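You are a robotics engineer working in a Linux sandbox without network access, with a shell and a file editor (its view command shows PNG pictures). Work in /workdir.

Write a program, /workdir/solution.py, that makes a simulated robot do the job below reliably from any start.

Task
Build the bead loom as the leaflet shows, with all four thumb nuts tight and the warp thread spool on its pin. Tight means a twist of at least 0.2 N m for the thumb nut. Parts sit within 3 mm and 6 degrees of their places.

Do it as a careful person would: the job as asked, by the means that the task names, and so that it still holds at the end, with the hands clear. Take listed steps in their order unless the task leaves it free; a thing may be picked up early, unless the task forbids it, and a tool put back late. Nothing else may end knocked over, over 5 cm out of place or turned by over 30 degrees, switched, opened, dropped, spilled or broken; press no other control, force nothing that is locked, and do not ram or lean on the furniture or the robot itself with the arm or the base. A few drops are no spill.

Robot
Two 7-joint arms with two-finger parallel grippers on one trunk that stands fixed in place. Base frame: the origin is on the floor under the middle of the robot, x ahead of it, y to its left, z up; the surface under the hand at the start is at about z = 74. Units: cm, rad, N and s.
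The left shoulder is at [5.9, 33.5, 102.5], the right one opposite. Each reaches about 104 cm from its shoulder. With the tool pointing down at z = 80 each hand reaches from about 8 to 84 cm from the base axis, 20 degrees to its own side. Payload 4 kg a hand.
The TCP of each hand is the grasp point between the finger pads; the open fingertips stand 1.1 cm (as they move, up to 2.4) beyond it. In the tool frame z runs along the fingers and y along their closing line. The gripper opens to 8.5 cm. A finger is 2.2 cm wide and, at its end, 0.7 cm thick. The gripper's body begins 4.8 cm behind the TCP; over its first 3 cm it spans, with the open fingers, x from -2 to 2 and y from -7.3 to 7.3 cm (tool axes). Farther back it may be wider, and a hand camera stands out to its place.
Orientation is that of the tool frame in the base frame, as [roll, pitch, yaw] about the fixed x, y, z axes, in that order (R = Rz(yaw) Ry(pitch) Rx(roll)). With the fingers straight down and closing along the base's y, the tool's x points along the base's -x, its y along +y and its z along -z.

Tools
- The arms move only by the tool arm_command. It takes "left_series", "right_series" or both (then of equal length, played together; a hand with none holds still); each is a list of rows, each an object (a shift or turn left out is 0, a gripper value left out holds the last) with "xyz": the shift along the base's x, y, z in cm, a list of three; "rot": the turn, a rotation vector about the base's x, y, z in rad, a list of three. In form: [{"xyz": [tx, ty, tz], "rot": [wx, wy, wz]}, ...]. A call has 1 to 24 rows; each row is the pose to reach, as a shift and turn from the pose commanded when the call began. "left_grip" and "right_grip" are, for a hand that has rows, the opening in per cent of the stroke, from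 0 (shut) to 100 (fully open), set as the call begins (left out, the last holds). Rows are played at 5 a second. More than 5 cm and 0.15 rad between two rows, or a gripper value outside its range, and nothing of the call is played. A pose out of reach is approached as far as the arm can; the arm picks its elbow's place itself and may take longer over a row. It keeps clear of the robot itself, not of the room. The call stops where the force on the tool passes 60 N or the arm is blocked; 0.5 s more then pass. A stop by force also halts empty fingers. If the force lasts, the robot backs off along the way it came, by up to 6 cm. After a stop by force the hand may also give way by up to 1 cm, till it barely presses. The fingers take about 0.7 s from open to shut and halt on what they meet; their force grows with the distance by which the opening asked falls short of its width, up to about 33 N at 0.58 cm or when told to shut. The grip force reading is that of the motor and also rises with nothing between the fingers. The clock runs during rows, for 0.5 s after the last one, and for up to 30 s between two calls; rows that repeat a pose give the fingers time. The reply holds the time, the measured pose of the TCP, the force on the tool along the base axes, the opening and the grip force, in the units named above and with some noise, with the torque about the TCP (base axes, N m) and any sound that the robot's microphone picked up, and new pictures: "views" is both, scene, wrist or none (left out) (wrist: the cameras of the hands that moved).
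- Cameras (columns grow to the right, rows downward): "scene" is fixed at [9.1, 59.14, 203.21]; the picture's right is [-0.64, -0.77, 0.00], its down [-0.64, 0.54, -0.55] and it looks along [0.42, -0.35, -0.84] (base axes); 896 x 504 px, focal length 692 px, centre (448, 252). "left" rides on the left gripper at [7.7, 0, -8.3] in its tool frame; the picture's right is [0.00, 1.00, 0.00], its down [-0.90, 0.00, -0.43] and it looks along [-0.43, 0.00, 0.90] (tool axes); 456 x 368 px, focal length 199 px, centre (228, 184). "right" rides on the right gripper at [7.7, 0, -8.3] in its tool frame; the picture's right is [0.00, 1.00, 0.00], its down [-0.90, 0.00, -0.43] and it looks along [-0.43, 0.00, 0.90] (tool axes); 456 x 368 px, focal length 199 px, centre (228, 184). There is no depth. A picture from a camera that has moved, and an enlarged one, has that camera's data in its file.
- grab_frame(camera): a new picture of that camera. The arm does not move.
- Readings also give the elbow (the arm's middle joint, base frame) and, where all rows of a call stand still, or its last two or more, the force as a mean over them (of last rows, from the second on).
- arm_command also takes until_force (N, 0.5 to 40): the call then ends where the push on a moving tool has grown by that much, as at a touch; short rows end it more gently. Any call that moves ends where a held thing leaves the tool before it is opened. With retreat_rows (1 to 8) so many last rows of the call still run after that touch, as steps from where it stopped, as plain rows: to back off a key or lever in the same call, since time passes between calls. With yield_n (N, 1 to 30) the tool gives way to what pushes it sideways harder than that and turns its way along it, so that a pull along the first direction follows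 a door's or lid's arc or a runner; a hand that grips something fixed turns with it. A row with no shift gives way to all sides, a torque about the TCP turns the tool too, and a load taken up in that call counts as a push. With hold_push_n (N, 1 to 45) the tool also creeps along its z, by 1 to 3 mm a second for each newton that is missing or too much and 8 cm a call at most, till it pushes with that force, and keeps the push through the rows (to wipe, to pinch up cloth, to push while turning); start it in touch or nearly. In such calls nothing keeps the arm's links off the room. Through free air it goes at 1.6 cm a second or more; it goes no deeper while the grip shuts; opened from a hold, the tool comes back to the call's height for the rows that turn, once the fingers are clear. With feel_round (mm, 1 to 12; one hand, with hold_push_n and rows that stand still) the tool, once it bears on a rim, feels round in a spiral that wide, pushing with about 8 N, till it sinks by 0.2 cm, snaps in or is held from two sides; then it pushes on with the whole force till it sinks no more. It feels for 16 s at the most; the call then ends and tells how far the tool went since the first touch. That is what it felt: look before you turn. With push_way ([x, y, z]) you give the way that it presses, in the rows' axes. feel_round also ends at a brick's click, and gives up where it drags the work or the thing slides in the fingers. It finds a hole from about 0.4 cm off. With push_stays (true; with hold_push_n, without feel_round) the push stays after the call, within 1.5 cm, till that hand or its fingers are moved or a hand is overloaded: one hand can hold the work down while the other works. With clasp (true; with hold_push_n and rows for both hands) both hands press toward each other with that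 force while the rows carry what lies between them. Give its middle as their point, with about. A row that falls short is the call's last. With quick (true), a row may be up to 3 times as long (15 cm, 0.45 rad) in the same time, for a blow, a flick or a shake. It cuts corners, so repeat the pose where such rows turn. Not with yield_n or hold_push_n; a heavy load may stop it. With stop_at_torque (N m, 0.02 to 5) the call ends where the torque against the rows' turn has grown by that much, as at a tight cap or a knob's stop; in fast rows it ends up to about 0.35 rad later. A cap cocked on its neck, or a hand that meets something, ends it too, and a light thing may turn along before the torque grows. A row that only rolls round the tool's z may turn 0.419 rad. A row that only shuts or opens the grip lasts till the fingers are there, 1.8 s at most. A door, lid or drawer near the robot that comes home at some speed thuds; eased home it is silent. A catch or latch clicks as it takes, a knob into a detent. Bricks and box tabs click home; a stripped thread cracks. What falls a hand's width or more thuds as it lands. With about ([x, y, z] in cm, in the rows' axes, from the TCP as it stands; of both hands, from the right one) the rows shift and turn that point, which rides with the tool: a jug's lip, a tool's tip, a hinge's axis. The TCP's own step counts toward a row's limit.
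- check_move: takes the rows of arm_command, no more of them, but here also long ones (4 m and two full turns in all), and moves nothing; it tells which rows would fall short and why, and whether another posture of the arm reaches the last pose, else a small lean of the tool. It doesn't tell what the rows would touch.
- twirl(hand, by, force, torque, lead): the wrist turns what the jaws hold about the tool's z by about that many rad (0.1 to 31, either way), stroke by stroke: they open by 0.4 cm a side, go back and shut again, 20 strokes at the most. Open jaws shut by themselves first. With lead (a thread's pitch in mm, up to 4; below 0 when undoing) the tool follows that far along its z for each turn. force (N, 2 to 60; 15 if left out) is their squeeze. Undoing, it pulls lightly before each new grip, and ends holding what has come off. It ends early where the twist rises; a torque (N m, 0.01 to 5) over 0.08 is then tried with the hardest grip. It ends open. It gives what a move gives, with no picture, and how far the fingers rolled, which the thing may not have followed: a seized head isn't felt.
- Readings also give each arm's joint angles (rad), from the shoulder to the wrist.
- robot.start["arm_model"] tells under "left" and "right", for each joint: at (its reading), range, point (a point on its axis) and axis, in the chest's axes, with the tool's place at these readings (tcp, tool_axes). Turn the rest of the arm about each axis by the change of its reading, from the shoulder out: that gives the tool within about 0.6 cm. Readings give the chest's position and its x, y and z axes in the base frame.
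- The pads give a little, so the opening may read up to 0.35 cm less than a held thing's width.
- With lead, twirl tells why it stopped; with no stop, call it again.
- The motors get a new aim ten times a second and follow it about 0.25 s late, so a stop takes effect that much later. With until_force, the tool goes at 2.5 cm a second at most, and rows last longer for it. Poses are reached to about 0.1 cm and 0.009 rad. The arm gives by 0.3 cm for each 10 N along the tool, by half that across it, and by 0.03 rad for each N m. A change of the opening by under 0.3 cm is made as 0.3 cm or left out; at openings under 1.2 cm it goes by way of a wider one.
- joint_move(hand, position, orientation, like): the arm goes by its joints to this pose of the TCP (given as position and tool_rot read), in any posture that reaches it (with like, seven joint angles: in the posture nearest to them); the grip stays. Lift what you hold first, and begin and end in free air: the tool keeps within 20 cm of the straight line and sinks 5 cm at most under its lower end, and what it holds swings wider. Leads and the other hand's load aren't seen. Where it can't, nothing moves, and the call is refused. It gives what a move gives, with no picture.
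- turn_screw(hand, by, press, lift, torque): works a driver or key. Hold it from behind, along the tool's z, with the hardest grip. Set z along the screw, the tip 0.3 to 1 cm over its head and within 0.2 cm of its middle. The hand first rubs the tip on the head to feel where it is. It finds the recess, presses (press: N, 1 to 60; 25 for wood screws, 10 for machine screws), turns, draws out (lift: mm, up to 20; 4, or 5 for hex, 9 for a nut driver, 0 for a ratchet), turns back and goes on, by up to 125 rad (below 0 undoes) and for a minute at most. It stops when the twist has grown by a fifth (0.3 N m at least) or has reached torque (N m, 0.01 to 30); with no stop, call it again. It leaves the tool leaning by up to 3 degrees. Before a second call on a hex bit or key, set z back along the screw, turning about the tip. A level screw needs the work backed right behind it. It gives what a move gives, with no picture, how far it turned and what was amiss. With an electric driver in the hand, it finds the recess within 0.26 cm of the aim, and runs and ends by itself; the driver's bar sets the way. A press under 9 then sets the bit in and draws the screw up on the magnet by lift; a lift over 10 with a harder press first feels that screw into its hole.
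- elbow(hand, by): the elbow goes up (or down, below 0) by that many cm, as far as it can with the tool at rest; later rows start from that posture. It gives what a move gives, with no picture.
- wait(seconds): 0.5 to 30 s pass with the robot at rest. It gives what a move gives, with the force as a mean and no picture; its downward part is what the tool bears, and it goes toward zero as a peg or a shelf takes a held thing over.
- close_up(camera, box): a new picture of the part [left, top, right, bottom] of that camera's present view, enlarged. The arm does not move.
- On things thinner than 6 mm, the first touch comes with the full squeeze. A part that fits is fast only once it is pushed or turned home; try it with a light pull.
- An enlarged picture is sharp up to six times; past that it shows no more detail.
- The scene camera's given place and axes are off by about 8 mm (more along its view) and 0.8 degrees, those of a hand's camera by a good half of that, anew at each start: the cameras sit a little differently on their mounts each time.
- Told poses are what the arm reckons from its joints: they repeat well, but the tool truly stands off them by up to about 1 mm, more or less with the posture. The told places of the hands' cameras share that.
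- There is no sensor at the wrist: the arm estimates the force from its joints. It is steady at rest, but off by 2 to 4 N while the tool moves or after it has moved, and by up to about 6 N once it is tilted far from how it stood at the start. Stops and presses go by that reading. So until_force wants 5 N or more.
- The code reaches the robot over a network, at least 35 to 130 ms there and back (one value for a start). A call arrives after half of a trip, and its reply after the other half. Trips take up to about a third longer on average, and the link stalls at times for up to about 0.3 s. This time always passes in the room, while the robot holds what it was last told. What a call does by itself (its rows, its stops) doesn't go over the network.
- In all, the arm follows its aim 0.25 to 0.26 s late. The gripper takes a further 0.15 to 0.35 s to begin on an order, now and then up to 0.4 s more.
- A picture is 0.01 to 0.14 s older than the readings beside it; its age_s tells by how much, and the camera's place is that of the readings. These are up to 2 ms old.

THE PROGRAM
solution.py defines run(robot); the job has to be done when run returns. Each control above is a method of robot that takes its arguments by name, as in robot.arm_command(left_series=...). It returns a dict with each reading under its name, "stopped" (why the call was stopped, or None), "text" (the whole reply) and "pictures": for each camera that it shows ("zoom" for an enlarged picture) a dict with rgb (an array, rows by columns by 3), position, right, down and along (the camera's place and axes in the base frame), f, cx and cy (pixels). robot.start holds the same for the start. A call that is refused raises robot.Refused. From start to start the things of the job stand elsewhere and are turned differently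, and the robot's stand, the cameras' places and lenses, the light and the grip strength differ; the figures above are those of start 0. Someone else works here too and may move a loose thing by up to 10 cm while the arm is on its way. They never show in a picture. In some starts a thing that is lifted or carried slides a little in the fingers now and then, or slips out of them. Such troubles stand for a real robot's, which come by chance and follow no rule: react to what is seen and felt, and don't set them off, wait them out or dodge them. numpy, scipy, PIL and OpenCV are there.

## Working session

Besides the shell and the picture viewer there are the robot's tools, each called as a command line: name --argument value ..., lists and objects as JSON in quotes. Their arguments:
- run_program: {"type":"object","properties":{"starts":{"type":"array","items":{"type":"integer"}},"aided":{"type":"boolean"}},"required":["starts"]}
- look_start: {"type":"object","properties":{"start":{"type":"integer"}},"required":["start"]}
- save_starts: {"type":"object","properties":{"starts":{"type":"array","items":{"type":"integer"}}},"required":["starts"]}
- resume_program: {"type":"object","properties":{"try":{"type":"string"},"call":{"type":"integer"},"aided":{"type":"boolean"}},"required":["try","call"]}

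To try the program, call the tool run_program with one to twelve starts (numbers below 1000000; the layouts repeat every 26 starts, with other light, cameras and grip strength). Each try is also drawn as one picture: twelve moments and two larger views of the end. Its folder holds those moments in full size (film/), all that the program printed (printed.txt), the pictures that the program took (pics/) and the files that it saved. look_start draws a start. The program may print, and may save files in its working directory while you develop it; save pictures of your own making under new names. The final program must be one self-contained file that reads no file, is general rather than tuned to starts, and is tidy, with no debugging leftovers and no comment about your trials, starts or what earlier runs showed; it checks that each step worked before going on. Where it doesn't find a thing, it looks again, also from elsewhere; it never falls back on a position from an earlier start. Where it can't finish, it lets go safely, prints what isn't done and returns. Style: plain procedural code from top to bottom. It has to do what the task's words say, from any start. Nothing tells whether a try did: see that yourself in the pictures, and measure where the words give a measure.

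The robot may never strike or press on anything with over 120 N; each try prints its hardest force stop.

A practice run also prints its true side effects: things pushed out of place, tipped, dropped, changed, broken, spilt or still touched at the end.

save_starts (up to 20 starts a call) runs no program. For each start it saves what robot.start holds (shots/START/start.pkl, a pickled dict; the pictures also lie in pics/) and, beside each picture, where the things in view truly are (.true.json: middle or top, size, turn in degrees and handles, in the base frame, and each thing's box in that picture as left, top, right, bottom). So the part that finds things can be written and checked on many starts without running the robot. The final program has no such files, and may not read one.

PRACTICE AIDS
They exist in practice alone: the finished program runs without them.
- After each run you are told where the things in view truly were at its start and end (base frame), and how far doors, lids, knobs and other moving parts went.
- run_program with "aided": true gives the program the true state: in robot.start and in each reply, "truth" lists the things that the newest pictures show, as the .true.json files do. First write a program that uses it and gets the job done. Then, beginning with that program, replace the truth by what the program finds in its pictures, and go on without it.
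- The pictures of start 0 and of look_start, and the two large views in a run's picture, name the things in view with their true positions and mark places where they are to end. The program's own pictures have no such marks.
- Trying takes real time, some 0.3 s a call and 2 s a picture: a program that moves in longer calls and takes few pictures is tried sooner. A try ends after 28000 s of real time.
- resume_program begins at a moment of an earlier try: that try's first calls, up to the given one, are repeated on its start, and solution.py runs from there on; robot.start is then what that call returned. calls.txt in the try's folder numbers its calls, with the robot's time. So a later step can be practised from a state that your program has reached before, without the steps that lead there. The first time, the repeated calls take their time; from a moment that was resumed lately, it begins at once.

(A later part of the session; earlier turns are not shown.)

```bash
cd /workdir && cat src/f_job.py
```

```text
# ---------------------------------------------------------------- keeping track of the table

def missing(kind):
    held = [arm["held"] for arm in arms.values() if arm["held"]]
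    return COUNTS[kind] - sum(thing["kind"] == kind for thing in all_things() + held)


def forget(part):
    """Takes note that this loose part has to be sought again."""
    world["loose"], world["lost_near"] = without(world["loose"], part), centre_of(part)


def move_loom(pose):
    """Takes the base to be at this pose, and with it all that has been fitted."""
    shift = pose @ inverse(world["base"]["pose"])
    for thing in [world["base"]] + world["fitted"]:
        thing["pose"] = shift @ thing["pose"]


def locate_loom(views, anywhere=False):
    """Measures the loom anew, as one thing. False if it doesn't show."""
    loom, others = joined([world["base"]] + world["fitted"]), world["loose"] + world["fixtures"]
    stayed, moved = dict(loom), dict(loom)
    confirm(views, stayed, others, reaches=(0.3, 0.15))
    confirm(views, moved, others)
    found = moved if moved["score"] > stayed["score"] + 0.02 else stayed
    if anywhere and found["score"] < 0.7:
        found = max(found, find_loom(views, loom, world["fixtures"], 2) or found, key=lambda guess: guess["score"])
    print('   loom %.2f %.2f %.2f' % (stayed['score'], moved['score'], found['score']), (inverse(loom['pose']) @ found['pose'])[:2, 3], '%.4f' % turn_of(inverse(loom['pose']) @ found['pose'])[2], found.get('spread', [0, 0])[:2])  #D
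    if found["score"] > LEAST_SCORE["base"]:
        move_loom(found["pose"])
    return found["score"] > LEAST_SCORE["base"]


def check_loom(hand, views):
    """Measures the loom in these views, or else from farther off. It has to be about where it was."""
    before = world["base"]["pose"]
    if not locate_loom(views):
        locate_loom(views_of(hand, centre_of(world["base"]), height=27), anywhere=True)
        raise Trouble("the base didn't show where it was")
    if norm(apply(world["base"]["pose"] - before, SHAPES["base"]["corners"])).max() > 2:
        raise Trouble("the base has been moved")


def review(views, parts):
    """Measures these loose parts anew, and forgets those that are gone. Gives the ones that showed."""
    shown = []
    for part in parts:
        others, trial = without(all_things(), part), dict(part)
        match = colour_match(views, part, others)
        if match is None:
            continue
        if confirm(views, trial, others) > min(LEAST_SCORE[part["kind"]], 0.75 * part["score"]):
            part["pose"] = trial["pose"]
            shown.append(part)
        elif match < 0.3:
            print('   gone', part['kind'], centre_of(part), match, trial['score'])  #D
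            forget(part)
    return shown


def survey_poses(hand):
    """Places from which the camera sees the table; all of them are higher than the leaflet."""
    s, z = SIGN[hand], world["table"]
    return [tilted((50, 38 * s, z + 31), 0, 0), tilted((64, 44 * s, z + 33), 0, 0.5),
            tilted((64, 6 * s, z + 32), -0.3 * s, 0.7), tilted((48, 6 * s, z + 31), -1.4 * s, 0.2),
            tilted((52, 26 * s, z + 31), 1.3 * s, 0.3)]


def views_of(hand, point, headings=(0, -1.6, 1.3), height=19, aside=0):
    """Views of a point from some sides, as far as the arm gets there: from above, or aslant from this far aside."""
    take_turn(hand)
    inward = (SHOULDERS[hand] - point)[:2] / norm((SHOULDERS[hand] - point)[:2])
    views = []
    for heading in SIGN[hand] * np.array(headings):
        for back in sorted(range(-10, 44, 2), key=lambda back: abs(back - (0.5 if aside else 4.5))):
            near = point[:2] + back * inward + aside * np.array([np.cos(heading), np.sin(heading)])
            tool = tilted((*near, world["table"] + height), heading, 0 if aside else 0.25)
            if strain(hand, tool, REACH - 1) < np.inf and clearance(moving_things(hand, tool), world["fixtures"]) > 2.5:
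                travel(hand, tool)
                views.append(look(hand))
                break
    return views


def nearer_hand(point):
    return "left" if point[1] > centre_of(world["base"])[1] / 2 else "right"


def find_missing(views):
    """Adds the missing parts that show in these views, after a close look at how each one rests."""
    for kind in COUNTS:
        for _ in range(missing(kind)):
            part = find_part(views, kind, all_things(), LIES[kind])
            if part is None:
                break
            print('   found', kind, centre_of(part), '%.2f' % part['score'], part['lie'])  #D
            if len(LIES[kind]) > 1:
                hand = nearer_hand(centre_of(part))
                set_opening(hand, STROKE)
                part = best_lie(views_of(hand, centre_of(part), (-2.2, -0.7, 0.7, 2.2), 12, 9), part, all_things())
            if part is not None:
                print('   rests', kind, centre_of(part), '%.2f' % part['score'], part['lie'], '%.2f' % yaw_of(part['pose']))  #D
                world["loose"].append(part)


def find_strays(views, point):
    """Adds the missing parts that lie on or against other things, after a look at this point from all round."""
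    hand = nearer_hand(point)
    set_opening(hand, STROKE)
    headings = np.array([-2.4, -1.4, 0, 1.4, 2.4]) + np.random.uniform(-0.2, 0.2)
    views = views[-3:] + views_of(hand, point, headings, 20, 12)
    for kind in COUNTS:
        for _ in range(missing(kind)):
            part = find_stray(views, kind, all_things(), point)
            if part is None:
                break
            print('   stray', kind, centre_of(part), '%.2f' % part['score'], '%.2f' % part['lie'], '%.2f' % yaw_of(part['pose']))  #D
            world["loose"].append(part)


def survey():
    """Views of the whole table."""
    views = []
    for hand in HANDS:
        take_turn(hand)
        set_opening(hand, STROKE)
        for tool in survey_poses(hand):
            travel(hand, shifted(tool, np.r_[np.random.uniform(-3, 3, 2), 0]))
            views.append(look(hand))
    return views


def search():
    """Looks for missing parts: where one has just been lost, then all over the table and round the loom."""
    places = [None] if world["lost_near"] is None else [world["lost_near"], None]
    world["loose"] = [part for part in world["loose"] if not is_stray(part)]
    world["lost_near"] = None
    for point in places:
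        if point is None:
            views = survey()
        else:
            set_opening(nearer_hand(point), STROKE)
            views = views_of(nearer_hand(point), point, height=24)
        locate_loom(views, anywhere=True)
        review(views, world["loose"])
        find_missing(views)
        if any(map(missing, COUNTS)):
            find_strays(views, centre_of(world["base"]) if point is None else point)
        if not any(map(missing, COUNTS)):
            return


def get_ready(robot):
    """Brings both arms into their working posture, surveys the table and calibrates the cameras."""
    world.update(robot=robot, table=74.0, top=np.ones(GRID.shape[:2], bool), base=None, fitted=[], loose=[],
                 fixtures=[], failures=[], doubts=[], lost_near=None)
    note(robot.start)
    pictures, mounts = {hand: [robot.start["pictures"][hand]] for hand in HANDS}, {hand: [] for hand in HANDS}
    for arm in arms.values():
        arm.update(aim=arm["tool"], doubt=1.0, held=None, parked=False)
    for hand in HANDS:
        take_posture(hand, survey_poses(hand)[0])
    for shift in ((0, 0, 0), (-3, 3, 5)):
        for hand in HANDS:
            for tool in survey_poses(hand):
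                go(hand, shifted(tool, shift))
                pictures[hand].append(play(hand, [arms[hand]["aim"]], views="wrist")["pictures"][hand])
                mounts[hand].append(inverse(arms[hand]["tool"]) @ told_camera(pictures[hand][-1]))
            go(hand, survey_poses(hand)[0])
        world["told_mount"] = {hand: mean_pose(mounts[hand]) for hand in HANDS}
        world["mount"] = dict(world["told_mount"])
        world["gains"] = {hand: colour_cast(pictures[hand]) for hand in HANDS}
        views = [make_view(hand, picture, STROKE) for hand in HANDS for picture in pictures[hand]]
        base = find_loom(views, make_thing("base", np.eye(4)), [], 1)
        if base is not None:
            calibrate(views, [base], (2.0, 1.2, 0.6, 0.3))
            base = world["base"] = find_loom(views, base, [], 1)  # now that the views agree, the pin shows better
            print('   base', base and (base['score'], base['support'], centre_of(base), yaw_of(base['pose'])))  #D
        if base is not None and base["score"] > LEAST_SCORE["base"]:
            break
    else:
        raise Trouble("the base isn't to be seen")
    calibrate(views, [base], (0.6, 0.3))
    world["top"] = table_top(views, base)
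    leaflet = find_leaflet(views, [base])
    world["fixtures"] = [leaflet] if leaflet else []
    for kind, count in COUNTS.items():
        for _ in range(count):
            part = find_part(views, kind, all_things(), (0,))
            world["loose"] += [part] if part else []
    print('   found', [(t['kind'], round(float(t['score']), 2)) for t in world['loose']], leaflet and leaflet['pose'][:2, 3])  #D
    for hand in HANDS:
        close = views_of(hand, centre_of(base) + (0, 8 * SIGN[hand], 0), (1.4, 0, -1.4, -2.6), 15)
        review(close, world["loose"])
        own = [view for view in views if view["hand"] == hand]
        calibrate(own + close, [base] + world["loose"], (0.6, 0.3, 0.15, 0.15))
        print('mount', hand, world['told_mount'][hand][:3, 3], (inverse(world['told_mount'][hand]) @ world['mount'][hand])[:3, 3], turn_of(inverse(world['told_mount'][hand]) @ world['mount'][hand]))  #D


# ---------------------------------------------------------------- taking and putting down

def look_at_part(hand, part, grasp):
    """Measures the part from where the hand is about to take it. It has to be about where it was."""
    tool, above = part["pose"] @ grasp["tool"], overhead(part["kind"], part["pose"], grasp)
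    behind = tool @ make_pose((0, 0, (above[2, 3] - tool[2, 3]) / tool[2, 2]))
    is_free = strain(hand, behind) < np.inf and clearance([hand_at(behind, STROKE)], world["fixtures"]) > 2
    travel(hand, behind if is_free else above)
    set_opening(hand, STROKE)
    views, before = [look(hand)], dict(part)
    if confirm(views, dict(part), without(all_things(), part)) < 0.6:
        print('   second look', confirm(views, dict(part), without(all_things(), part)))  #D
        views += views_of(hand, centre_of(part), (-1.2, 1.2))
    shown = review(views, [near for near in world["loose"] if gap(near, part, 6) < 6])
    is_shown = any(near is part for near in shown)
    print('   seen', part['kind'], is_shown, '%.2f' % confirm(views, dict(part), without(all_things(), part)), centre_of(part), centre_of(part) - centre_of(before))  #D
    if not is_shown:
        forget(part)
    if not is_shown or norm(centre_of(part) - centre_of(before)) > 1.5:
        raise Trouble(f"the {part['kind']} isn't where it was")


def close_on(hand, kind, pose, grasp, opening):
    """Comes down on the thing and grips it. False if the hand meets something on the way or doesn't get hold of it."""
    arm, tool = arms[hand], pose @ grasp["tool"]
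    travel(hand, overhead(kind, pose, grasp))
    set_opening(hand, opening)
    if press(hand, tool, 9, 0.5) and norm(arm["tool"][:3, 3] - tool[:3, 3]) > 0.3:
        print('   met something', (arm['tool'] - tool)[:3, 3], arm['force'])  #D
        return False
    set_opening(hand, 0)
    print('   grip', hand, kind, arm['width'], (inverse(tool) @ arm['tool'])[:3, 3], turn_of(inverse(tool) @ arm['tool']), arm['joints'])  #D
    if grasp["least"] < arm["width"] < grasp["width"] + (0.3 if grasp["square"] else 1.5):
        return True
    set_opening(hand, opening)
    return False


def is_held_askew(hand, part):
    """Whether the shut fingers show the part farther along its length than it should be."""
    view, others = look(hand), without(all_things(), part)
    scores = {x: confirm([view], dict(part, pose=part["pose"] @ make_pose((x, 0, 0))), others, reaches=(0.6, 0.3))
              for x in range(-10, 11)}
    print('   askew %.2f' % (max(scores.values()) - scores[0]), '%.2f' % scores[0], max(scores, key=scores.get))  #D
    return max(scores, key=scores.get) not in (-1, 0, 1) and max(scores.values()) > scores[0] + 0.15


def take(plan):
    hand, part, grasp = plan["hand"], plan["part"], plan["grasp"]
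    arm, kind = arms[hand], part["kind"]
    part["pose"] = plan["take"]["pose"]
    take_turn(hand)
    if not is_stray(part):
        look_at_part(hand, part, grasp)
    opening = free_opening(part["pose"], grasp, without(all_things(), part), TAKE_MARGINS)
    if opening is None:
        raise Trouble(f"there is no room to take the {kind}")
    if not close_on(hand, kind, part["pose"], grasp, opening):
        forget(part)
        raise Trouble(f"the fingers didn't get hold of the {kind}")
    if kind not in ROUND and grasp["square"] and is_held_askew(hand, part):
        set_opening(hand, opening)
        forget(part)
        raise Trouble(f"the fingers have got the {kind} by the wrong spot")
    # Shutting the jaws has centred the part between them; the rest of the arm's miss stays.
    miss = inverse(arm["tool"]) @ part["pose"] @ grasp["tool"]
    arm.update(held=part, grasp=grasp, source={"pose": part["pose"], "opening": opening, "lie": part["lie"]},
               in_hand=make_pose(miss[:3, 3] * (1, 0, 1), turn_of(miss) * (0, 1, 0)) @ inverse(grasp["tool"]))
    world["loose"] = without(world["loose"], part)
    rise(hand)


def look_holding(hand):
    """A view with a part in the hand. Notes if the part has clearly sunk or swung in the fingers."""
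    arm, view = arms[hand], look(hand)
    if arm["grasp"]["square"]:
        part, bare = view["carried"][0], dict(view, carried=[])
        kept, slid = dict(part), dict(part)
        confirm([bare], kept, all_things(), (0.04, 0, 0.04, 0, 0.003, 0), (0.15,))
        confirm([bare], slid, all_things(), (0.04, 0, 0.6, 0, 0.15, 0), (0.8, 0.4, 0.2, 0.15))
        slide = inverse(part["pose"]) @ slid["pose"]
        print('   held %.2f %.2f' % (kept['score'], slid['score']), slide[[0, 2], 3], '%.3f' % turn_of(slide)[1], slid['spread'][[0, 2, 4]], 'w', arm['width'])  #D
        needed = max(kept["score"] + 0.15, 0.5 if slide[2, 3] < 0 else 0.8)  # a part seldom slides up
        if slid["score"] > needed and norm(slide[:3, 3]) + 3 * norm(turn_of(slide)) > 0.35:
            print('   SLID')  #D
            view["carried"], arm["in_hand"] = [slid], inverse(view["tool"]) @ slid["pose"]
    return view


def let_go(hand, opening, back=0.0):
    """Opens the fingers, draws them back along their length by so much, and lifts the hand."""
    arms[hand]["held"] = None
    set_opening(hand, max(opening, arms[hand]["width"] + 0.5))
    if back:
        go(hand, arms[hand]["aim"] @ make_pose((0, 0, -back)), 0.5)
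< truncated lines 296-389 >
... shift, swept, in_way = plan_drag()
    print('drag', shift, [part['kind'] for part in in_way])  #D
    if in_way:
        plan = plan_relay(in_way[:1], keep_out=swept)
        if plan is None:
            raise Trouble(f"a {in_way[0]['kind']} lies in the base's way")
        return relay(plan)
    seat = min((loom_seat(-STUD, y, 0) for y in (-STUD, STUD)), key=lambda seat: (world["base"]["pose"] @ seat)[0, 3])
    hand, grasp, seat = plan_touch("stud", seat, grasps_of("stud")[:4], 1.0)
    check_loom(hand, views_of(hand, (world["base"]["pose"] @ seat)[:3, 3], (0,)))
    if not close_on(hand, "stud", world["base"]["pose"] @ seat, grasp, 2.6):
        raise Trouble("the fingers didn't get hold of the base's stud")
    start = arms[hand]["tool"]
    press(hand, shifted(arms[hand]["aim"], shift), 20, 0.5)
    move_loom(shifted(world["base"]["pose"], (arms[hand]["tool"] - start)[:3, 3] * (1, 1, 0)))
    let_go(hand, 2.6)
    locate_loom(views_of(hand, centre_of(world["base"]), (0, -1.4)), anywhere=True)


# ---------------------------------------------------------------- building the loom

# The leaflet's steps: the part, its seats in the loom's frame, and how high it is when it begins to go in.
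STEPS = [
    ("side", [loom_seat(0, y, BASE_TOP) for y in (-STUD, STUD)], STUD_TOP),
    ("roller", [loom_seat(x, 0, BASE_TOP + 3.52, np.pi / 2) for x in (-ROLLER_X, ROLLER_X)], BASE_TOP + 5.3),
    ("bridge", [loom_seat(x, 0, BASE_TOP + 2.75, np.pi / 2) for x in (-BRIDGE_X, BRIDGE_X)], BASE_TOP + 4),
    ("rail", [loom_seat(0, y, BASE_TOP + 4) for y in (-STUD, STUD)], STUD_TOP),
    ("nut", [loom_seat(x, y, BASE_TOP + 5.2) for x, y in STUDS], STUD_TOP),
    ("spool", [loom_seat(PIN_X, 0, BASE_TOP)], PIN_TOP),
]

# For nudging a part that lies across the sides: the fingertips' height in its frame, and their run-up.
NUDGES = {"roller": (0.7, 0.45), "bridge": (2.3, 1.2)}
NUDGE_Y = 4.25  # where the shut fingers just touch a part that lies amid the loom

TIGHT_AIM = 0.3  # N m, well over the 0.2 that is asked for
TWIST_PER_SQUEEZE = 0.0075  # N m for each N of the grip, when the pads begin to slip on a nut
TWIST_PER_STROKE = 0.02  # N m that a slow stroke with slipping pads adds


def true_seat(kind, seat, views):
    """Where the part belongs. Rollers and bridges lie in the sides, which have some play on their studs."""
    pose = world["base"]["pose"] @ seat
    if kind in ("roller", "bridge"):
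        sides = [dict(thing) for thing in world["fitted"] if thing["kind"] == "side"]
        others = [thing for thing in all_things() if thing["kind"] != "side"]
        fit(views, sides, (0.05, 0.05, 0.01, 0.005, 0.001, 0.01), others, (0.3, 0.15))
        notches = [apply(side["pose"], [(seat[0, 3], 0, 0), (-seat[0, 3], 0, 0)]) for side in sides]
        notches = [pair[norm(pair - pose[:3, 3]).argmin()] for pair in notches]
        along, across, _ = apply(inverse(pose), np.mean(notches, 0))
        pose = pose @ make_pose((along if kind == "roller" else 0, across, 0))  # a bridge has to fit between the rails
    return pose


def wiggle(hand, tool, size):
    """Pushes the held part down lightly while it goes round in a spiral and turns a little to and fro."""
    start = shifted(tool, (arms[hand]["aim"][2, 3] - tool[2, 3]) * UP)
    angles = np.arange(1, 24) * 0.82
    poses = [make_pose(start[:3, 3] + size * angle / angles[-1] * np.array([np.cos(angle), np.sin(angle), 0]),
                       0.06 * size * np.sin(0.6 * angle) * UP) @ shifted(start, -start[:3, 3]) for angle in angles]
    play(hand, poses + [start], hold_push_n=5, push_way=[0, 0, -1])


def lower_in(hand, tool, slack):
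    """Lowers the held part, feeling for the way where it catches. True if it ends within slack of its seat."""
    arm = arms[hand]
    for size in (0, 0.2, 0.35, 0.35):
        if size:
            wiggle(hand, tool, size)
        press(hand, shifted(tool, -0.3 * UP), 6)
        print('   pushed', size, 'left %.2f' % (arm['tool'][2, 3] - tool[2, 3]), (arm['tool'] - tool)[:2, 3], arm['force'])  #D
        if arm["tool"][2, 3] - tool[2, 3] < slack:
            return True
    return False


def roll(hand, angle, pace, **options):
    """Turns the tool about its own axis, clockwise as seen from behind it."""
    steps = np.linspace(0, angle, int(abs(angle) / pace) + 2)[1:]
    follow(hand, [arms[hand]["aim"] @ make_pose(turn=step * UP) for step in steps], **options)


def start_thread(hand, tool, feel):
    """Sets the nut on its stud and turns it under a light push. True if it then holds against a light pull."""
    arm = arms[hand]
    press(hand, tool, 6, 0.15)
    print('   touched %.2f' % (arm['tool'][2, 3] - tool[2, 3]), (arm['tool'] - tool)[:2, 3])  #D
    if feel:
        wiggle(hand, tool, 0.3)
    for share in (0.5, 1):
        roll(hand, share * (arm["roll"] + 2.6), 0.15, hold_push_n=5)
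        print('   rolled %.2f' % (arm['tool'][2, 3] - tool[2, 3]), (arm['tool'] - tool)[:2, 3], '%.2f' % arm['roll'], arm['force'])  #D
    readings = []
    for lift in (0.25, 0.3, -0.3):
        play(hand, [shifted(arm["aim"], lift * UP)] * 3)
        readings.append(arm["tool"][2, 3] + 0.03 * arm["force"][2])
    print('   pull test %.2f' % (readings[1] - readings[0]))  #D
    return readings[1] - readings[0] < 0.08


def insert(hand, seat, entry):
    """Carries the held part to its seat, measuring both on the way, and lowers it. False if it doesn't go in."""
    arm = arms[hand]
    kind, depth = arm["held"]["kind"], entry - seat[2, 3]
    top = overhead(kind, world["base"]["pose"] @ seat, arm["grasp"])
    views = []
    for forward in (8, 5, 2, 0):
        tool = shifted(top, forward * top[:3, 0] * (1, 1, 0) + 4 * UP)
        if strain(hand, tool) < np.inf and clearance(moving_things(hand, tool), world["fixtures"]) > 2.5:
            travel(hand, tool)
            views.append(look_holding(hand))
            break
    travel(hand, top)
    views.append(look_holding(hand))
    check_loom(hand, views)
    for attempt in range(2):
        tool = true_seat(kind, seat, views) @ inverse(arm["in_hand"])
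        must_go(hand, shifted(tool, (depth + 1.5) * UP), 2.0)
        views = views[:2 * (attempt == 0)] + [look_holding(hand)]
        check_loom(hand, views)
        tool = true_seat(kind, seat, views) @ inverse(arm["in_hand"])
        if kind == "nut" and (norm(arm["in_hand"][:2, 3]) > 0.2 or arm["in_hand"][2, 2] > -0.998):
            raise Trouble("the nut has slid in the fingers")
        must_go(hand, shifted(tool, (depth + 2) * UP), 2.0)
        must_go(hand, shifted(tool, (depth + 0.7) * UP), 0.5)
        print('   miss', (arm['tool'] - tool)[:2, 3], turn_of(inverse(tool) @ arm['tool']))  #D
        if start_thread(hand, tool, attempt > 0) if kind == "nut" else lower_in(hand, tool, max(0.35, depth / 5)):
            return True
        go(hand, shifted(arm["aim"], (tool[2, 3] + depth + 1.5 - arm["aim"][2, 3]) * UP), 0.5)
    return False


def make_room(side):
    """Nudges the rollers and bridges with the shut fingers, till their thick middles clear the rail on this side."""
    grasps = [make_grasp(0, (0, 0, 0), tilt) for tilt in (0, 0.15, 0.3, 0.45)]
    for part in [part for part in world["fitted"] if part["kind"] in NUDGES]:
        (height, run_up), (x, _, z) = NUDGES[part["kind"]], part["seat"][:3, 3]
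        hand, grasp, place = plan_touch("rail", loom_seat(x, side * NUDGE_Y, z + height), grasps, 0.2)
        take_turn(hand)
        set_opening(hand, 0)
        travel(hand, overhead("rail", world["base"]["pose"] @ place, grasp))
        locate_loom([look(hand)])
        start, end = (world["base"]["pose"] @ shifted(place, (0, side * y, 0)) @ grasp["tool"] for y in (run_up, 0))
        must_go(hand, shifted(start, 3 * UP), 2.0)
        if not press(hand, start, 6):
            press(hand, end, 6, 0.15)
        print('   nudged', hand, part['kind'], (arms[hand]['tool'] - end)[:3, 3], arms[hand]['force'])  #D
        rise(hand)


def tighten(hand, height):
    """Runs the nut down its stud till the twist rises, then turns it on with the hardest grip while the pads slip.

    height is that of the tool with the nut home. True if the twist was felt both before and after the hard strokes.
    """
    arm, was_home = arms[hand], False
    arm["held"] = None
    for _ in range(8):
        stopped = call("twirl", hand=hand, by=20, lead=1.0, torque=0.13)["stopped"] or ""
        is_home = "rose to the torque" in stopped or "turns too hard" in stopped
        print('   twirl', arm['tool'][:3, 3], '%.2f' % height, stopped, NUTS())  #D
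        lose_aim(hand)
        start = tool_pose((*arm["tool"][:2, 3], height + 0.15), bearing(hand, arm["tool"]) + 1.5)
        go(hand, start, 1.0)
        if is_home and was_home:
            return True
        twist, was_home = 0, is_home
        while is_home and twist < TIGHT_AIM:
            set_opening(hand, 0)
            twist = max(twist, TWIST_PER_SQUEEZE * arm["squeeze"]) + TWIST_PER_STROKE
            roll(hand, 3, 0.032)
            print('   hard stroke', arm['squeeze'], '%.2f' % twist, NUTS())  #D
            set_opening(hand, 3.6)
            go(hand, start)
    return False


def measure_seated(hand, kind, seat):
    """The part as it shows in or near its seat, or None; and whether it is within the task's limits."""
    set_opening(hand, STROKE)
    views, part, score = [look(hand)], None, 0
    for more in (False, True):
        if more:
            views += views_of(hand, (world["base"]["pose"] @ seat)[:3, 3], (-1.2, 1.2))
        if score < 0.6:
            part = make_thing(kind, world["base"]["pose"] @ seat)
        world["fitted"].append(part)
        locate_loom(views)
        world["fitted"].pop()
        score = confirm(views, part, all_things(), (0.3, 0.3, 0.3 * (kind in ROUND), 0, 0, 0.03), (0.6, 0.3, 0.15))
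        error = inverse(world["base"]["pose"] @ seat) @ part["pose"]
        print('   seated %.2f' % score, error[:3, 3], turn_of(error))  #D
        if score > 0.45 and norm(error[:2, 3]) < 0.3 and abs(error[2, 3]) < 0.45 and norm(turn_of(error)) < 0.08:
            return part, True
    return (part if score > 0.45 else None), False


def seat_part(plan, seat, entry):
    """Takes a part, sets it in its seat and checks that it is there."""
    hand, kind = plan["hand"], plan["part"]["kind"]
    put = inverse(world["base"]["pose"]) @ plan["put"]["pose"]
    if kind == "nut":  # wind the wrist back, so that the first turn can be a long one
        wound = bearing(hand, plan["put"]["pose"] @ plan["grasp"]["tool"]) + 2
        put = put @ make_pose(turn=(wound - yaw_of(plan["put"]["pose"])) * UP)
    print('fit', kind, hand, 'cost %.2f' % plan['grasp']['cost'], centre_of(plan['part']), '->', plan['put']['pose'][:2, 3], plan['take']['opening'], plan['put']['opening'])  #D
    world["plan"] = plan
    take(plan)
    if not insert(hand, put, entry):
        if kind == "rail":
            clear_hands()
            make_room(np.sign(seat[1, 3]))
        raise Trouble(f"the {kind} doesn't go in")
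    is_tight = kind == "nut" and tighten(hand, (world["base"]["pose"] @ put @ plan["grasp"]["tool"])[2, 3])
    let_go(hand, plan["put"]["opening"])
    part, is_seated = measure_seated(hand, kind, put)
    if is_seated or is_tight:
        world["fitted"].append(dict(make_thing(kind, world["base"]["pose"] @ put), seat=seat))
        world["doubts"] += ["a nut may not be tight"] * (kind == "nut" and not is_tight)
    elif part is not None:
        world["loose"].append(part)
        raise Trouble(f"the {kind} doesn't sit right")
    else:
        world["lost_near"] = (world["base"]["pose"] @ put)[:3, 3]
        raise Trouble(f"the {kind} isn't in its seat")


def next_move(kind, seat, entry):
    """One move toward filling this seat: a search, pulling the base nearer, moving a loose part, or seating one."""
    strays = [part for part in world["loose"] if is_stray(part)]
    parts = strays or [part for part in world["loose"] if part["kind"] == kind]
    if world["lost_near"] is not None or not parts:
        return search()
    if not strays and not world["fitted"] and not studs_in_reach(world["base"]["pose"], 0.3):
        return drag_base()
    plan = None if strays else plan_direct(parts, world["base"]["pose"] @ seat)
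    if plan is not None:
        return seat_part(plan, seat, entry)
    neighbours = [part for part in without(world["loose"], parts[0]) if gap(part, parts[0]) < 2.2]
    plan = plan_relay(parts, None if strays else world["base"]["pose"] @ seat) or plan_relay(neighbours)
    if plan is not None:
        return relay(plan)
    plan = plan_slide(parts[0])
    if plan is not None:
        return slide(plan)
    forget(parts[0])
    raise Trouble(f"no hand can get at the {parts[0]['kind']}")


def is_filled(seat):
    return any(thing["seat"] is seat for thing in world["fitted"])


def build():
    for kind, seats, entry in STEPS:
        for seat in sorted(seats, key=lambda seat: -(world["base"]["pose"] @ seat)[0, 3]):
            for _ in range(18):
                world["plan"] = None
                try:
                    next_move(kind, seat, entry)
                except Trouble as trouble:
                    print(f"Trying again: {trouble}.")
                    if world["plan"]:
                        world["failures"].append((world["plan"]["hand"], id(world["plan"]["grasp"])))
                    clear_hands()
                if is_filled(seat):
                    break
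            else:
                raise Trouble(f"a {kind} couldn't be fitted")


def inspect_loom():
    """Takes a last look at the whole loom, and notes the parts that don't show in their seats."""
    hand = nearer_hand(centre_of(world["base"]))
    set_opening(hand, STROKE)
    views = views_of(hand, centre_of(world["base"]), height=24)
    locate_loom(views, anywhere=True)
    for part in world["fitted"]:
        match = colour_match(views, part, all_things()) or 0
        if match < 0.3:  # from above, it may be hidden or lost in a glare
            match = colour_match(views_of(hand, centre_of(part), (-2, 0, 2), 18, 12), part, all_things())
        print('   inspected', part['kind'], match)  #D
        if match is not None and match < 0.3:
            world["doubts"].append(f"a {part['kind']} doesn't show in its seat")


def run(robot):
    try:
        get_ready(robot)
        build()
        inspect_loom()
    except Trouble as trouble:
        world["doubts"].append(str(trouble))
        clear_hands()
    for hand in HANDS:
        try:
            park(hand)
            if not arms[hand]["held"]:
                set_opening(hand, STROKE)
        except Trouble as trouble:
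            print(f"The hand stays where it is: {trouble}.")
    undone = world["doubts"] + [f"a {kind} isn't fitted" for kind, seats, _ in STEPS for seat in seats
                                if not is_filled(seat)]
    print(f"The loom isn't finished: {'; '.join(undone)}." if undone else "The loom is built.")
```

```bash
cd /workdir && cat src/b_vision.py && cat dev/replay.py dev/dv.py
```

```text
# ---------------------------------------------------------------- pictures

HANDS = ("left", "right")
ON_TABLE = (2, 2, 0, 0, 0, 0.3)  # how far a thing may be off along and about the x, y and z axes
ANY_WAY = (1.5, 1.5, 1.5, 0.4, 0.3, 0.3)

world = {}  # all that is known of the table, the things on it and the hands


def colour_cast(pictures):
    """Gains that make the grey table grey, from whole pictures of one camera."""
    pixels = np.vstack([cv2.blur(p["rgb"], (3, 3))[:200:2, ::2].reshape(-1, 3) for p in pictures]).astype(float)
    pixels = pixels[(pixels.min(1) > 60) & (pixels.max(1) < 248)]
    tints = np.log(pixels / pixels[:, 1:2])
    tint = np.zeros(3)
    for reach in (0.3, 0.15, 0.08, 0.05):
        near = norm(tints - tint) < reach
        if near.any():
            tint = np.median(tints[near], 0)
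    return np.exp(-tint)


def colour_classes(rgb, gains):
    """The colour class of each pixel, by its hue and saturation."""
    smooth = cv2.GaussianBlur(rgb.astype(np.float32), (0, 0), 0.7)
    clipped = np.clip((smooth.min(2, keepdims=True) - 225) / 25, 0, 1)
    red, green, blue = np.moveaxis(smooth * (gains + (1 - gains) * clipped), 2, 0)
    hue = np.degrees(np.arctan2(green - blue, red - green))
    strength = np.hypot(green - blue, red - green) / (smooth.max(2) + 25)
    light = smooth.mean(2)
    dark = light / np.percentile(light, 85)
    pale = ((strength < 0.09) & (dark > 0.75)).astype(np.float32)
    table_light = cv2.blur(light * pale, (121, 121)) / (cv2.blur(pale, (121, 121)) + 1e-6)
    glint = (dark > 1.04) & (light > 1.12 * table_light)  # brass under a lamp
    classes = np.where(glint, YELLOW, np.where(dark < 0.4, HAND, GREY)).astype(np.uint8)
    classes[(np.abs(hue) > 140) & (strength > 0.14)] = TEAL
    classes[(hue > 35.5) & (hue < 115) & (strength > 0.13)] = YELLOW
    classes[(hue > 0) & (hue <= 35.5) & (strength > np.where(dark < 0.55, 0.06, 0.09))] = BROWN
    classes[(hue > -50) & (hue <= 4) & (strength > 0.3)] = RED
    return classes


def told_camera(picture):
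    axes = np.stack([picture["right"], picture["down"], picture["along"]], 1)
    return make_pose(picture["position"], Rotation.from_matrix(axes).as_rotvec())


def make_view(hand, picture, width):
    """A picture of a hand's camera, with the place of the tool at that moment."""
    rgb = np.asarray(picture["rgb"])
    return {"hand": hand, "tool": told_camera(picture) @ inverse(world["told_mount"][hand]), "f": picture["f"],
            "centre": np.array([picture["cx"], picture["cy"]]), "rgb": rgb.astype(np.float32),
            "classes": colour_classes(rgb, world["gains"][hand]), "width": width, "carried": []}


def camera_of(view):
    return view["tool"] @ world["mount"][view["hand"]]


def to_pixels(view, local):
    """Pixels of points that are given in the camera's frame."""
    return view["centre"] + view["f"] * local[..., :2] / np.maximum(local[..., 2:], 0.5)


def rays_through(view, pixels):
    return np.c_[(pixels - view["centre"]) / view["f"], np.ones(len(pixels))] @ camera_of(view)[:3, :3].T


def sample(image, pixels, mode=cv2.INTER_LINEAR):
    pixels = (pixels - 0.5).astype(np.float32)
    return cv2.remap(image, pixels[..., 0], pixels[..., 1], mode, borderMode=cv2.BORDER_REPLICATE)


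def in_picture(view, pixels, margin):
    height, width = view["classes"].shape
    return ((pixels > margin) & (pixels < np.array([width, height]) - margin)).all(-1)


def first_hits(origin, rays, things):
    """For each ray, where it first meets one of the things (in ray lengths), and the colour there."""
    depth, colour = np.full(len(rays), np.inf), np.full(len(rays), -1)
    lengths = norm(rays)
    for thing in things:
        start, ways = apply(inverse(thing["pose"]), origin), rays @ thing["pose"][:3, :3]

        def passing(ball):
            to_centre = ball["centre"] - start
            return np.nonzero(to_centre @ to_centre - (ways @ to_centre / lengths) ** 2 < ball["radius"] ** 2)[0]

        for solid in thing["shape"]["solids"] if len(passing(thing["shape"])) else ():
            near = passing(solid)
            if len(near) == 0:
                continue
            slope = ways[near] @ solid["normals"].T
            slope[np.abs(slope) < 1e-9] = 1e-9
            cross = (solid["offsets"] - solid["normals"] @ start) / slope
            enter, leave = np.where(slope < 0, cross, -np.inf).max(1), np.where(slope > 0, cross, np.inf).min(1)
            hit = (enter < leave) & (enter > 0) & (enter < depth[near])
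            depth[near[hit]], colour[near[hit]] = enter[hit], solid["colour"]
    return depth, colour


def foreground(view):
    """The hand, and what it carried, as they show in its own camera's view."""
    hand = hand_at(view["tool"], view["width"])
    solids = hand["shape"]["solids"]
    return [dict(hand, shape=dict(hand["shape"], solids=solids[:1] + solids[4:]))] + view["carried"]


# ---------------------------------------------------------------- fitting outlines

def outline(view, thing, others):
    """The points of a thing's outline that should show in the view, with their outward normals in pixels."""
    camera = camera_of(view)
    to_camera = inverse(camera) @ thing["pose"]
    edges, is_rim = thing["shape"]["edges"], thing["shape"]["is_rim"]
    to_eye = inverse(to_camera)[:3, 3] - edges[:, :3]
    facing = (edges[:, 6:9] * to_eye).sum(1) / norm(to_eye), (edges[:, 9:12] * to_eye).sum(1)
    local = apply(to_camera, edges[:, :3])
    keep = np.where(is_rim, facing[0] > 0.3, (facing[0] > 0) != (facing[1] > 0))
    keep &= (edges[:, 12] != GREY) & (local[:, 2] > 2) & in_picture(view, to_pixels(view, local), 4)
    edges, is_rim, local = edges[keep], is_rim[keep], local[keep]
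    pixels, own = to_pixels(view, local), edges[:, 12]
    along = to_pixels(view, apply(to_camera, edges[:, :3] + 0.01 * edges[:, 3:6])) - pixels
    normal = along[:, ::-1] * (1, -1) / (norm(along)[:, None] + 1e-12)
    outward = edges[:, 9:12] + edges[:, 6:9] * ~is_rim[:, None]
    outward = to_pixels(view, apply(to_camera, edges[:, :3] + 0.01 * outward)) - pixels
    normal *= np.sign((normal * outward).sum(1))[:, None]
    scene = [thing] + foreground(view) + without(others, thing)
    depth, outer = first_hits(camera[:3, 3], rays_through(view, pixels + 3 * normal), scene)
    inner = first_hits(camera[:3, 3], rays_through(view, pixels - 2 * normal), scene)[1]
    keep = (norm(along) * local[:, 2] / view["f"] > 0.003) & (inner == own)
    keep &= np.where(is_rim, outer == own, (outer != own) & (depth > local[:, 2] - 0.3))
    return {"points": edges[keep, :3], "pixels": pixels[keep], "normal": normal[keep], "colour": own[keep],
            "is_rim": is_rim[keep], "scale": view["f"] / local[keep, 2]}


def match_edges(view, line, reach):
    """Seeks the edge across each outline point, up to reach (cm) away. Gives its offset in pixels, or nan."""
    if len(line["points"]) == 0:
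        return np.zeros(0)
    span = np.maximum(reach * line["scale"], 2.5)
    step = np.maximum(span / 20, 0.5)
    offsets = np.arange(-28, 29) * step[:, None]
    pixels = line["pixels"][:, None] + offsets[..., None] * line["normal"][:, None]
    rgb = sample(view["rgb"], pixels)
    own = (sample(view["classes"], pixels, cv2.INTER_NEAREST) == line["colour"][:, None]).astype(float)
    light = rgb.max(2)
    middle = np.arange(8, 49)
    inside = np.max([own[:, middle - k] for k in (2, 4, 6)], 0) * 0.5 + (own[:, middle - 4] + own[:, middle - 7]) / 4
    outside = 1 - (own[:, middle + 4] + own[:, middle + 5] + own[:, middle + 7]) / 3
    darker = light[:, middle + 3] < 0.75 * light[:, middle - 3]
    outside = np.where(line["is_rim"][:, None], np.maximum(outside, darker), outside)
    change = norm(rgb[:, 2:] - rgb[:, :-2]) / np.sqrt(light[:, 1:-1] + 30)
    change = np.pad(change, ((0, 0), (1, 1)))
    peak = (change[:, middle] >= change[:, middle - 1]) & (change[:, middle] > change[:, middle + 1])
    valid = peak & (inside > 0.7) & (outside > 0.6) & (change[:, middle] > 0.4) & in_picture(view, pixels[:, middle], 2)
    valid &= np.abs(offsets[:, middle]) <= span[:, None]
    score = valid * change[:, middle] * inside * outside / (1 + (offsets[:, middle] / span[:, None]) ** 2)
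    rows, best = np.arange(len(score)), middle[score.argmax(1)]
    before, top, after = (change[rows, best + k] for k in (-1, 0, 1))
    found = offsets[rows, best] + step * np.clip(0.5 * (before - after) / (before - 2 * top + after - 1e-9), -0.5, 0.5)
    return np.where(valid.any(1), found, np.nan)


def edge_terms(view, thing, line, target):
    """Distances (pixels) from outline points to their edges, and their slopes by the thing's and the camera's pose."""
    to_camera = inverse(camera_of(view)) @ thing["pose"]
    local = apply(to_camera, line["points"])
    pixels, normal = to_pixels(view, local), line["normal"]
    slope = np.c_[normal * view["f"], -(normal * (pixels - view["centre"])).sum(1)] / local[:, 2:]
    own = slope @ to_camera[:3, :3]
    return (((target - pixels) * normal).sum(1), np.c_[own, np.cross(line["points"], own)],
            -np.c_[slope, np.cross(local, slope)])


def fit(views, things, freedom, others=(), reaches=(1.2, 0.6, 0.3, 0.15), mount_freedom=None):
    """Moves the things so that their outlines meet the edges in the views.

    freedom tells how far each may be off along and about its own axes, or the base frame's if it is ON_TABLE.
    With mount_freedom, the camera's place on the hand is fitted along with them.
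    Each thing gets "support", the share of its outline that each view shows, and "spread", how sure its pose is.
    """
    scene = list(things) + without(others, *things)
    hand = views[0]["hand"]
    priors = [inverse(thing["pose"]) for thing in things] + [inverse(world["mount"][hand])]
    limits = np.r_[np.tile(freedom, len(things)), mount_freedom if mount_freedom is not None else np.zeros(6)]
    frames = [thing["pose"][:3, :3] if freedom is ON_TABLE else np.eye(3) for thing in things]
    axes = block_diag(*np.repeat(frames, 2, 0), np.eye(6))
    stiffness = axes.T @ np.diag(1 / np.maximum(limits, 1e-4) ** 2) @ axes
    for reach in reaches:
        matches = []
        for number, view in enumerate(views):
            for index, thing in enumerate(things):
                line = outline(view, thing, scene)
                found = match_edges(view, line, reach)
                matches.append((number, index, line, line["pixels"] + found[:, None] * line["normal"]))
        for softness in (1, 0.5, 0.33, 0.25):
            drifts = [prior @ pose for prior, pose in zip(priors, [t["pose"] for t in things] + [world["mount"][hand]])]
            matrix = stiffness.copy()
            vector = -stiffness @ np.concatenate([np.r_[drift[:3, 3], turn_of(drift)] for drift in drifts])
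            tally = np.zeros((len(things), 2, len(views)))
            for number, index, line, target in matches:
                miss, by_thing, by_camera = edge_terms(views[number], things[index], line, target)
                found = np.isfinite(miss)
                miss = np.nan_to_num(miss)
                noise = np.hypot(1.0, 0.07 * line["scale"])
                weight = found / noise ** 2 / (1 + (miss / np.maximum(softness * reach * line["scale"], 0.7)) ** 2) ** 2
                slopes = np.c_[by_thing, by_camera]
                slots = np.r_[6 * index:6 * index + 6, len(limits) - 6:len(limits)]
                matrix[np.ix_(slots, slots)] += slopes.T @ (slopes * weight[:, None])
                vector[slots] += slopes.T @ (weight * miss)
                tally[index, :, number] = (found & (np.abs(miss) < 1 + 0.1 * line["scale"])).sum(), len(miss)
            steps = np.linalg.solve(matrix, vector).reshape(-1, 6)
            for thing, step in zip(things, steps):
                thing["pose"] = thing["pose"] @ make_pose(step[:3], step[3:])
            if mount_freedom is not None:
                world["mount"][hand] = world["mount"][hand] @ make_pose(steps[-1, :3], steps[-1, 3:])
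    spreads = np.sqrt(np.diag(np.linalg.inv(matrix))).reshape(-1, 6)
    for thing, (met, expected), spread in zip(things, tally, spreads):
        thing.update(support=met / (expected + 3), spread=spread)


exec(open('/workdir/dev/dv.py').read())
import json,os
def loadpic(f):
    p=json.load(open(f[:-4]+'.json')); p['rgb']=np.array(Image.open(f).convert('RGB')); return p
def survey_of(run):
    P={}
    for h in HANDS:
        fs=sorted(glob.glob('/workdir/runs/%s/pics/*_%s.png'%(run,h)))[:6]
        P[h]=[loadpic(f) for f in fs]
    return P
def ready(P):
    world.update(table=74.0, mount={hand: NOMINAL_MOUNT for hand in HANDS}, top=np.ones(GRID.shape[:2], bool))
    world['gains']={h:colour_cast(P[h]) for h in HANDS}
    print(world['gains'])
    views=[make_view(h,p,8.52) for h in HANDS for p in P[h]]
    return views
def loadsurvey(run):
    S=pickle.load(open('/workdir/runs/%s/survey.pkl'%run,'rb'))
    L=loadlooks(run)
    views=[make_view(h,p,8.52) for h,P in zip(HANDS,S[-2:]) for p in P]
    return views,L
import pickle,glob,sys,time
from PIL import Image
for f in sorted(glob.glob('/workdir/src/[a-c]_*.py')): exec(compile(open(f).read(),f,'exec'))
NOMINAL_MOUNT = make_pose((7.68, 0, -8.285), (0, -0.4452, 0)) @ make_pose(turn=(0, 0, np.pi / 2))
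world['told_mount']={h:NOMINAL_MOUNT for h in HANDS}
np.set_printoptions(precision=3,suppress=True,linewidth=170)
KIND={'loom base':'base','loom side':'side','loom top rail':'rail','warp roller':'roller','spring bridge':'bridge','warp thread spool':'spool','thumb nut':'nut'}
def true_thing(t):
    k=KIND[t['name']]; y=np.radians(t['yaw']); c=np.array(t['centre'],float); c[2]=t['foot_top_z'][0]
    if k in('roller','bridge'): y+=np.pi/2
    if k=='roller': c[2]+=1.3
    if k=='base':
        y+=np.pi; c[:2]+=2.85*np.array([np.cos(y),np.sin(y)])
    return make_thing(k,make_pose(c,(0,0,y)))
def loadlog(f):
    L,T=pickle.load(open(f,'rb'))
    world['gains']={h:colour_cast([p for p in L if p['hand']==h and p['tag']=='survey']) for h in HANDS}
    world['mount']={h:NOMINAL_MOUNT.copy() for h in HANDS}; world['table']=74.0; world['top']=np.ones(GRID.shape[:2],bool)
    V=[dict(make_view(p['hand'],p,p['width']),tag=p['tag']) for p in L]
    return V,[true_thing(t) for t in T if t['name'] in KIND]
PAL=np.array([[128,128,128],[0,200,200],[255,230,0],[120,60,20],[255,0,80],[0,0,0]],np.uint8)
def draw(view,things,others=(),k=1,reach=.15):
    im=cv2.resize(view['rgb'].astype(np.uint8),None,fx=k,fy=k,interpolation=cv2.INTER_CUBIC)
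    for t in things:
        l=outline(view,t,list(things)+list(others)); f=match_edges(view,l,reach)
        for p,g,s in zip(l['pixels'],f,l['scale']):
            u,v=(p*k).astype(int); im[max(v-(k>1),0):v+1,max(u-(k>1),0):u+1]=(0,255,0) if abs(g)<1+.1*s else (255,0,255)
    return im
def show(ims,cols=4,out='/tmp/a.png'):
    ims=list(ims); ims+=[ims[0]*0]*(-len(ims)%cols)
    Image.fromarray(np.vstack([np.hstack(ims[i:i+cols]) for i in range(0,len(ims),cols)])).save(out)
def off(a,b):
    d=inverse(b['pose'])@a['pose']; return np.r_[d[:3,3],np.degrees(turn_of(d))]

def loadlooks(run):
    L,g=pickle.load(open('/workdir/runs/%s/looks.pkl'%run,'rb'))
    world['gains']=g; world['table']=74.0; world['top']=np.ones(GRID.shape[:2],bool)
    world['mount']={h:NOMINAL_MOUNT.copy() for h in HANDS}
    for l in L: world['mount'][l['hand']]=l['mount']; world['told_mount'][l['hand']]=l.get('told',NOMINAL_MOUNT)
    for l in L:
        v=l['view']=make_view(l['hand'],l['pic'],l['width'])
        if l['held']: v['carried']=[make_thing(l['held'][0],v['tool']@l['held'][1])]
        l['T']=[make_thing(*t) for t in l['things']]
    return L

def loadcase(f):
    c=pickle.load(open(f,'rb'))
    world.update(gains=c['gains'],table=74.0,mount=c['mount'],top=(GRID[...,0]>38)&(GRID[...,0]<100)&(abs(GRID[...,1])<65))
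    c['views']=[make_view(l['hand'],l['pic'],l['width']) for l in c['looks']]; c['T']=[make_thing(*t) for t in c['things']]
    return c
```

```bash
cd /workdir && ls runs/032_start1029 | head -20; ls runs/032_start1029/pics | head -20; grep -n "found\|rests\|lies\|Trying\|stray" runs/032_start1029/log.txt | head -40; cat /tmp/v1.py
```

```text
calls.txt
film
film.png
log.txt
looks.pkl
pics
printed.txt
solution.py
survey.pkl
000_left.json
000_left.png
000_right.json
000_right.png
000_scene.json
000_scene.png
006_left.json
006_left.png
008_left.json
008_left.png
011_left.json
011_left.png
013_left.json
013_left.png
016_left.json
016_left.png
019_right.json
019_right.png
022_right.json
022_right.png
3:[24 56]    found [('side', 0.97), ('side', 0.91), ('rail', 0.98), ('rail', 0.96), ('roller', 0.97), ('roller', 0.94), ('bridge', 0.93), ('bridge', 0.81), ('spool', 0.63), ('nut', 0.88), ('nut', 0.78), ('nut', 0.68)] [82. -5.]
169:[387 1251]    strays nut [(array([59.5, -9.1, 76.7]), 0.149), (array([59. , -8.4, 76.4]), 0.144)]
171:[421 1322]    strays nut [(array([59.6, -9.1, 77. ]), 0.161), (array([59.4, -9.3, 77.3]), 0.115)]
173:[457 1395]    strays nut [(array([59.2, -8.8, 76.5]), 0.269), (array([59.5, -9.2, 76.6]), 0.202)]
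175:[493 1467]    strays nut [(array([61.9, -9.9, 77.2]), 0.097), (array([61.1,  7.1, 82.8]), 0.096)]
177:[527 1536]    strays nut [(array([ 61.8, -11.1,  79.6]), 0.111), (array([60.2, -9.9, 80.7]), 0.103)]
179:[563 1609]    strays nut [(array([60.3, -9. , 77.1]), 0.171), (array([60.7, -9.5, 76.5]), 0.164)]
181:[597 1678]    strays nut [(array([60. , -8.5, 82.2]), 0.095), (array([59.7, -8.2, 81.4]), 0.094)]
183:[631 1749]    strays nut [(array([60.5, -9.7, 81. ]), 0.074), (array([ 61.5, -11. ,  79.7]), 0.073)]
185:[667 1826]    strays nut [(array([59.4, -7.4, 80.1]), 0.095), (array([60.1, -9.7, 76.3]), 0.091)]
187:[703 1902]    strays nut [(array([68.4, -3.2, 76.5]), 0.124), (array([68.2, -3.6, 77.3]), 0.096)]
189:[737 1972]    strays nut [(array([ 62.4, -11.2,  78.1]), 0.172), (array([ 61.8, -11. ,  77.9]), 0.166)]
191:[771 2042]    strays nut [(array([ 64.1, -11.3,  76.4]), 0.122), (array([ 63.2, -11. ,  77.4]), 0.118)]
193:[805 2112]    strays nut [(array([61.1,  7.3, 82.3]), 0.078), (array([60.5, -9.9, 80.6]), 0.07)]
195:[839 2182]    strays nut [(array([59.8, -8.6, 81.4]), 0.08), (array([61.2, -9. , 80.8]), 0.075)]
197:[873 2252]    strays nut [(array([58.8, -9.2, 76.3]), 0.126), (array([59.9, -8.4, 81.4]), 0.084)]
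199:[907 2324]    strays nut [(array([59.4, -9.1, 77.1]), 0.107), (array([59.4, -9.1, 76.5]), 0.104)]
201:[941 2396]    strays nut [(array([58.7, -8.9, 77.1]), 0.134), (array([ 63.6, -11.7,  77.9]), 0.133)]
203:[977 2470]    strays nut [(array([ 63.4, -10. ,  76.4]), 0.142), (array([ 63.3, -10. ,  77.1]), 0.134)]
exec(open('/workdir/dev/replay.py').read())
views,L=loadsurvey('032_start1029')
base=L[0]['T'][0]
world['top']=table_top(views,base)
g=GRID[world['top']]; print(g.min(0),g.max(0))
ls=[l for l in L if 493<l['n']<=517]; vs=[l['view'] for l in ls]; T=ls[-1]['T']
sh=colour_shares(vs,T)
for p in likely_poses(sh,'nut',0,10):
    t=make_thing('nut',p); print(p[:3,3],confirm(vs,t,T),t['support'])
t=make_thing('nut',make_pose((59.5,28.7,74))); print(confirm(vs,t,T),t['support'],t['pose'][:3,3])
ims=[]
for v in best_views(vs,t,4):
    p=to_pixels(v,apply(inverse(camera_of(v)),centre_of(t))).astype(int)*4
    a=draw(v,[t],k=4); b=cv2.resize(PAL[v['classes']],None,fx=4,fy=4,interpolation=cv2.INTER_NEAREST)
    ims+=[np.pad(x,((100,100),(100,100),(0,0)))[p[1]:p[1]+200,p[0]:p[0]+200] for x in (a,b)]
top=np.hstack(ims)
m=(np.einsum('cij,ck->ijk',sh,PAL[:5].astype(float))*(0.5+0.5*world['top'][...,None])).astype(np.uint8)[::-1,::-1]
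out=np.zeros((600,1600,3),np.uint8); out[:200]=top; out[200:,:m.shape[1]]=m
out[200:568,640:1096]=vs[0]['rgb']; out[200:568,1100:1556]=PAL[vs[0]['classes']]
Image.fromarray(out).save('/tmp/a.png')
```

```bash
cd /workdir && python3 /tmp/v1.py
```

```text
[ 39.75 -59.  ] [114.75  61.  ]
[59.5  28.75 74.  ] 0.0490504785967755 [0.062 0.147 0.091 0.   ]
0.1623494565867622 [0.138 0.52  0.117 0.   ] [59.541 28.023 74.   ]
```

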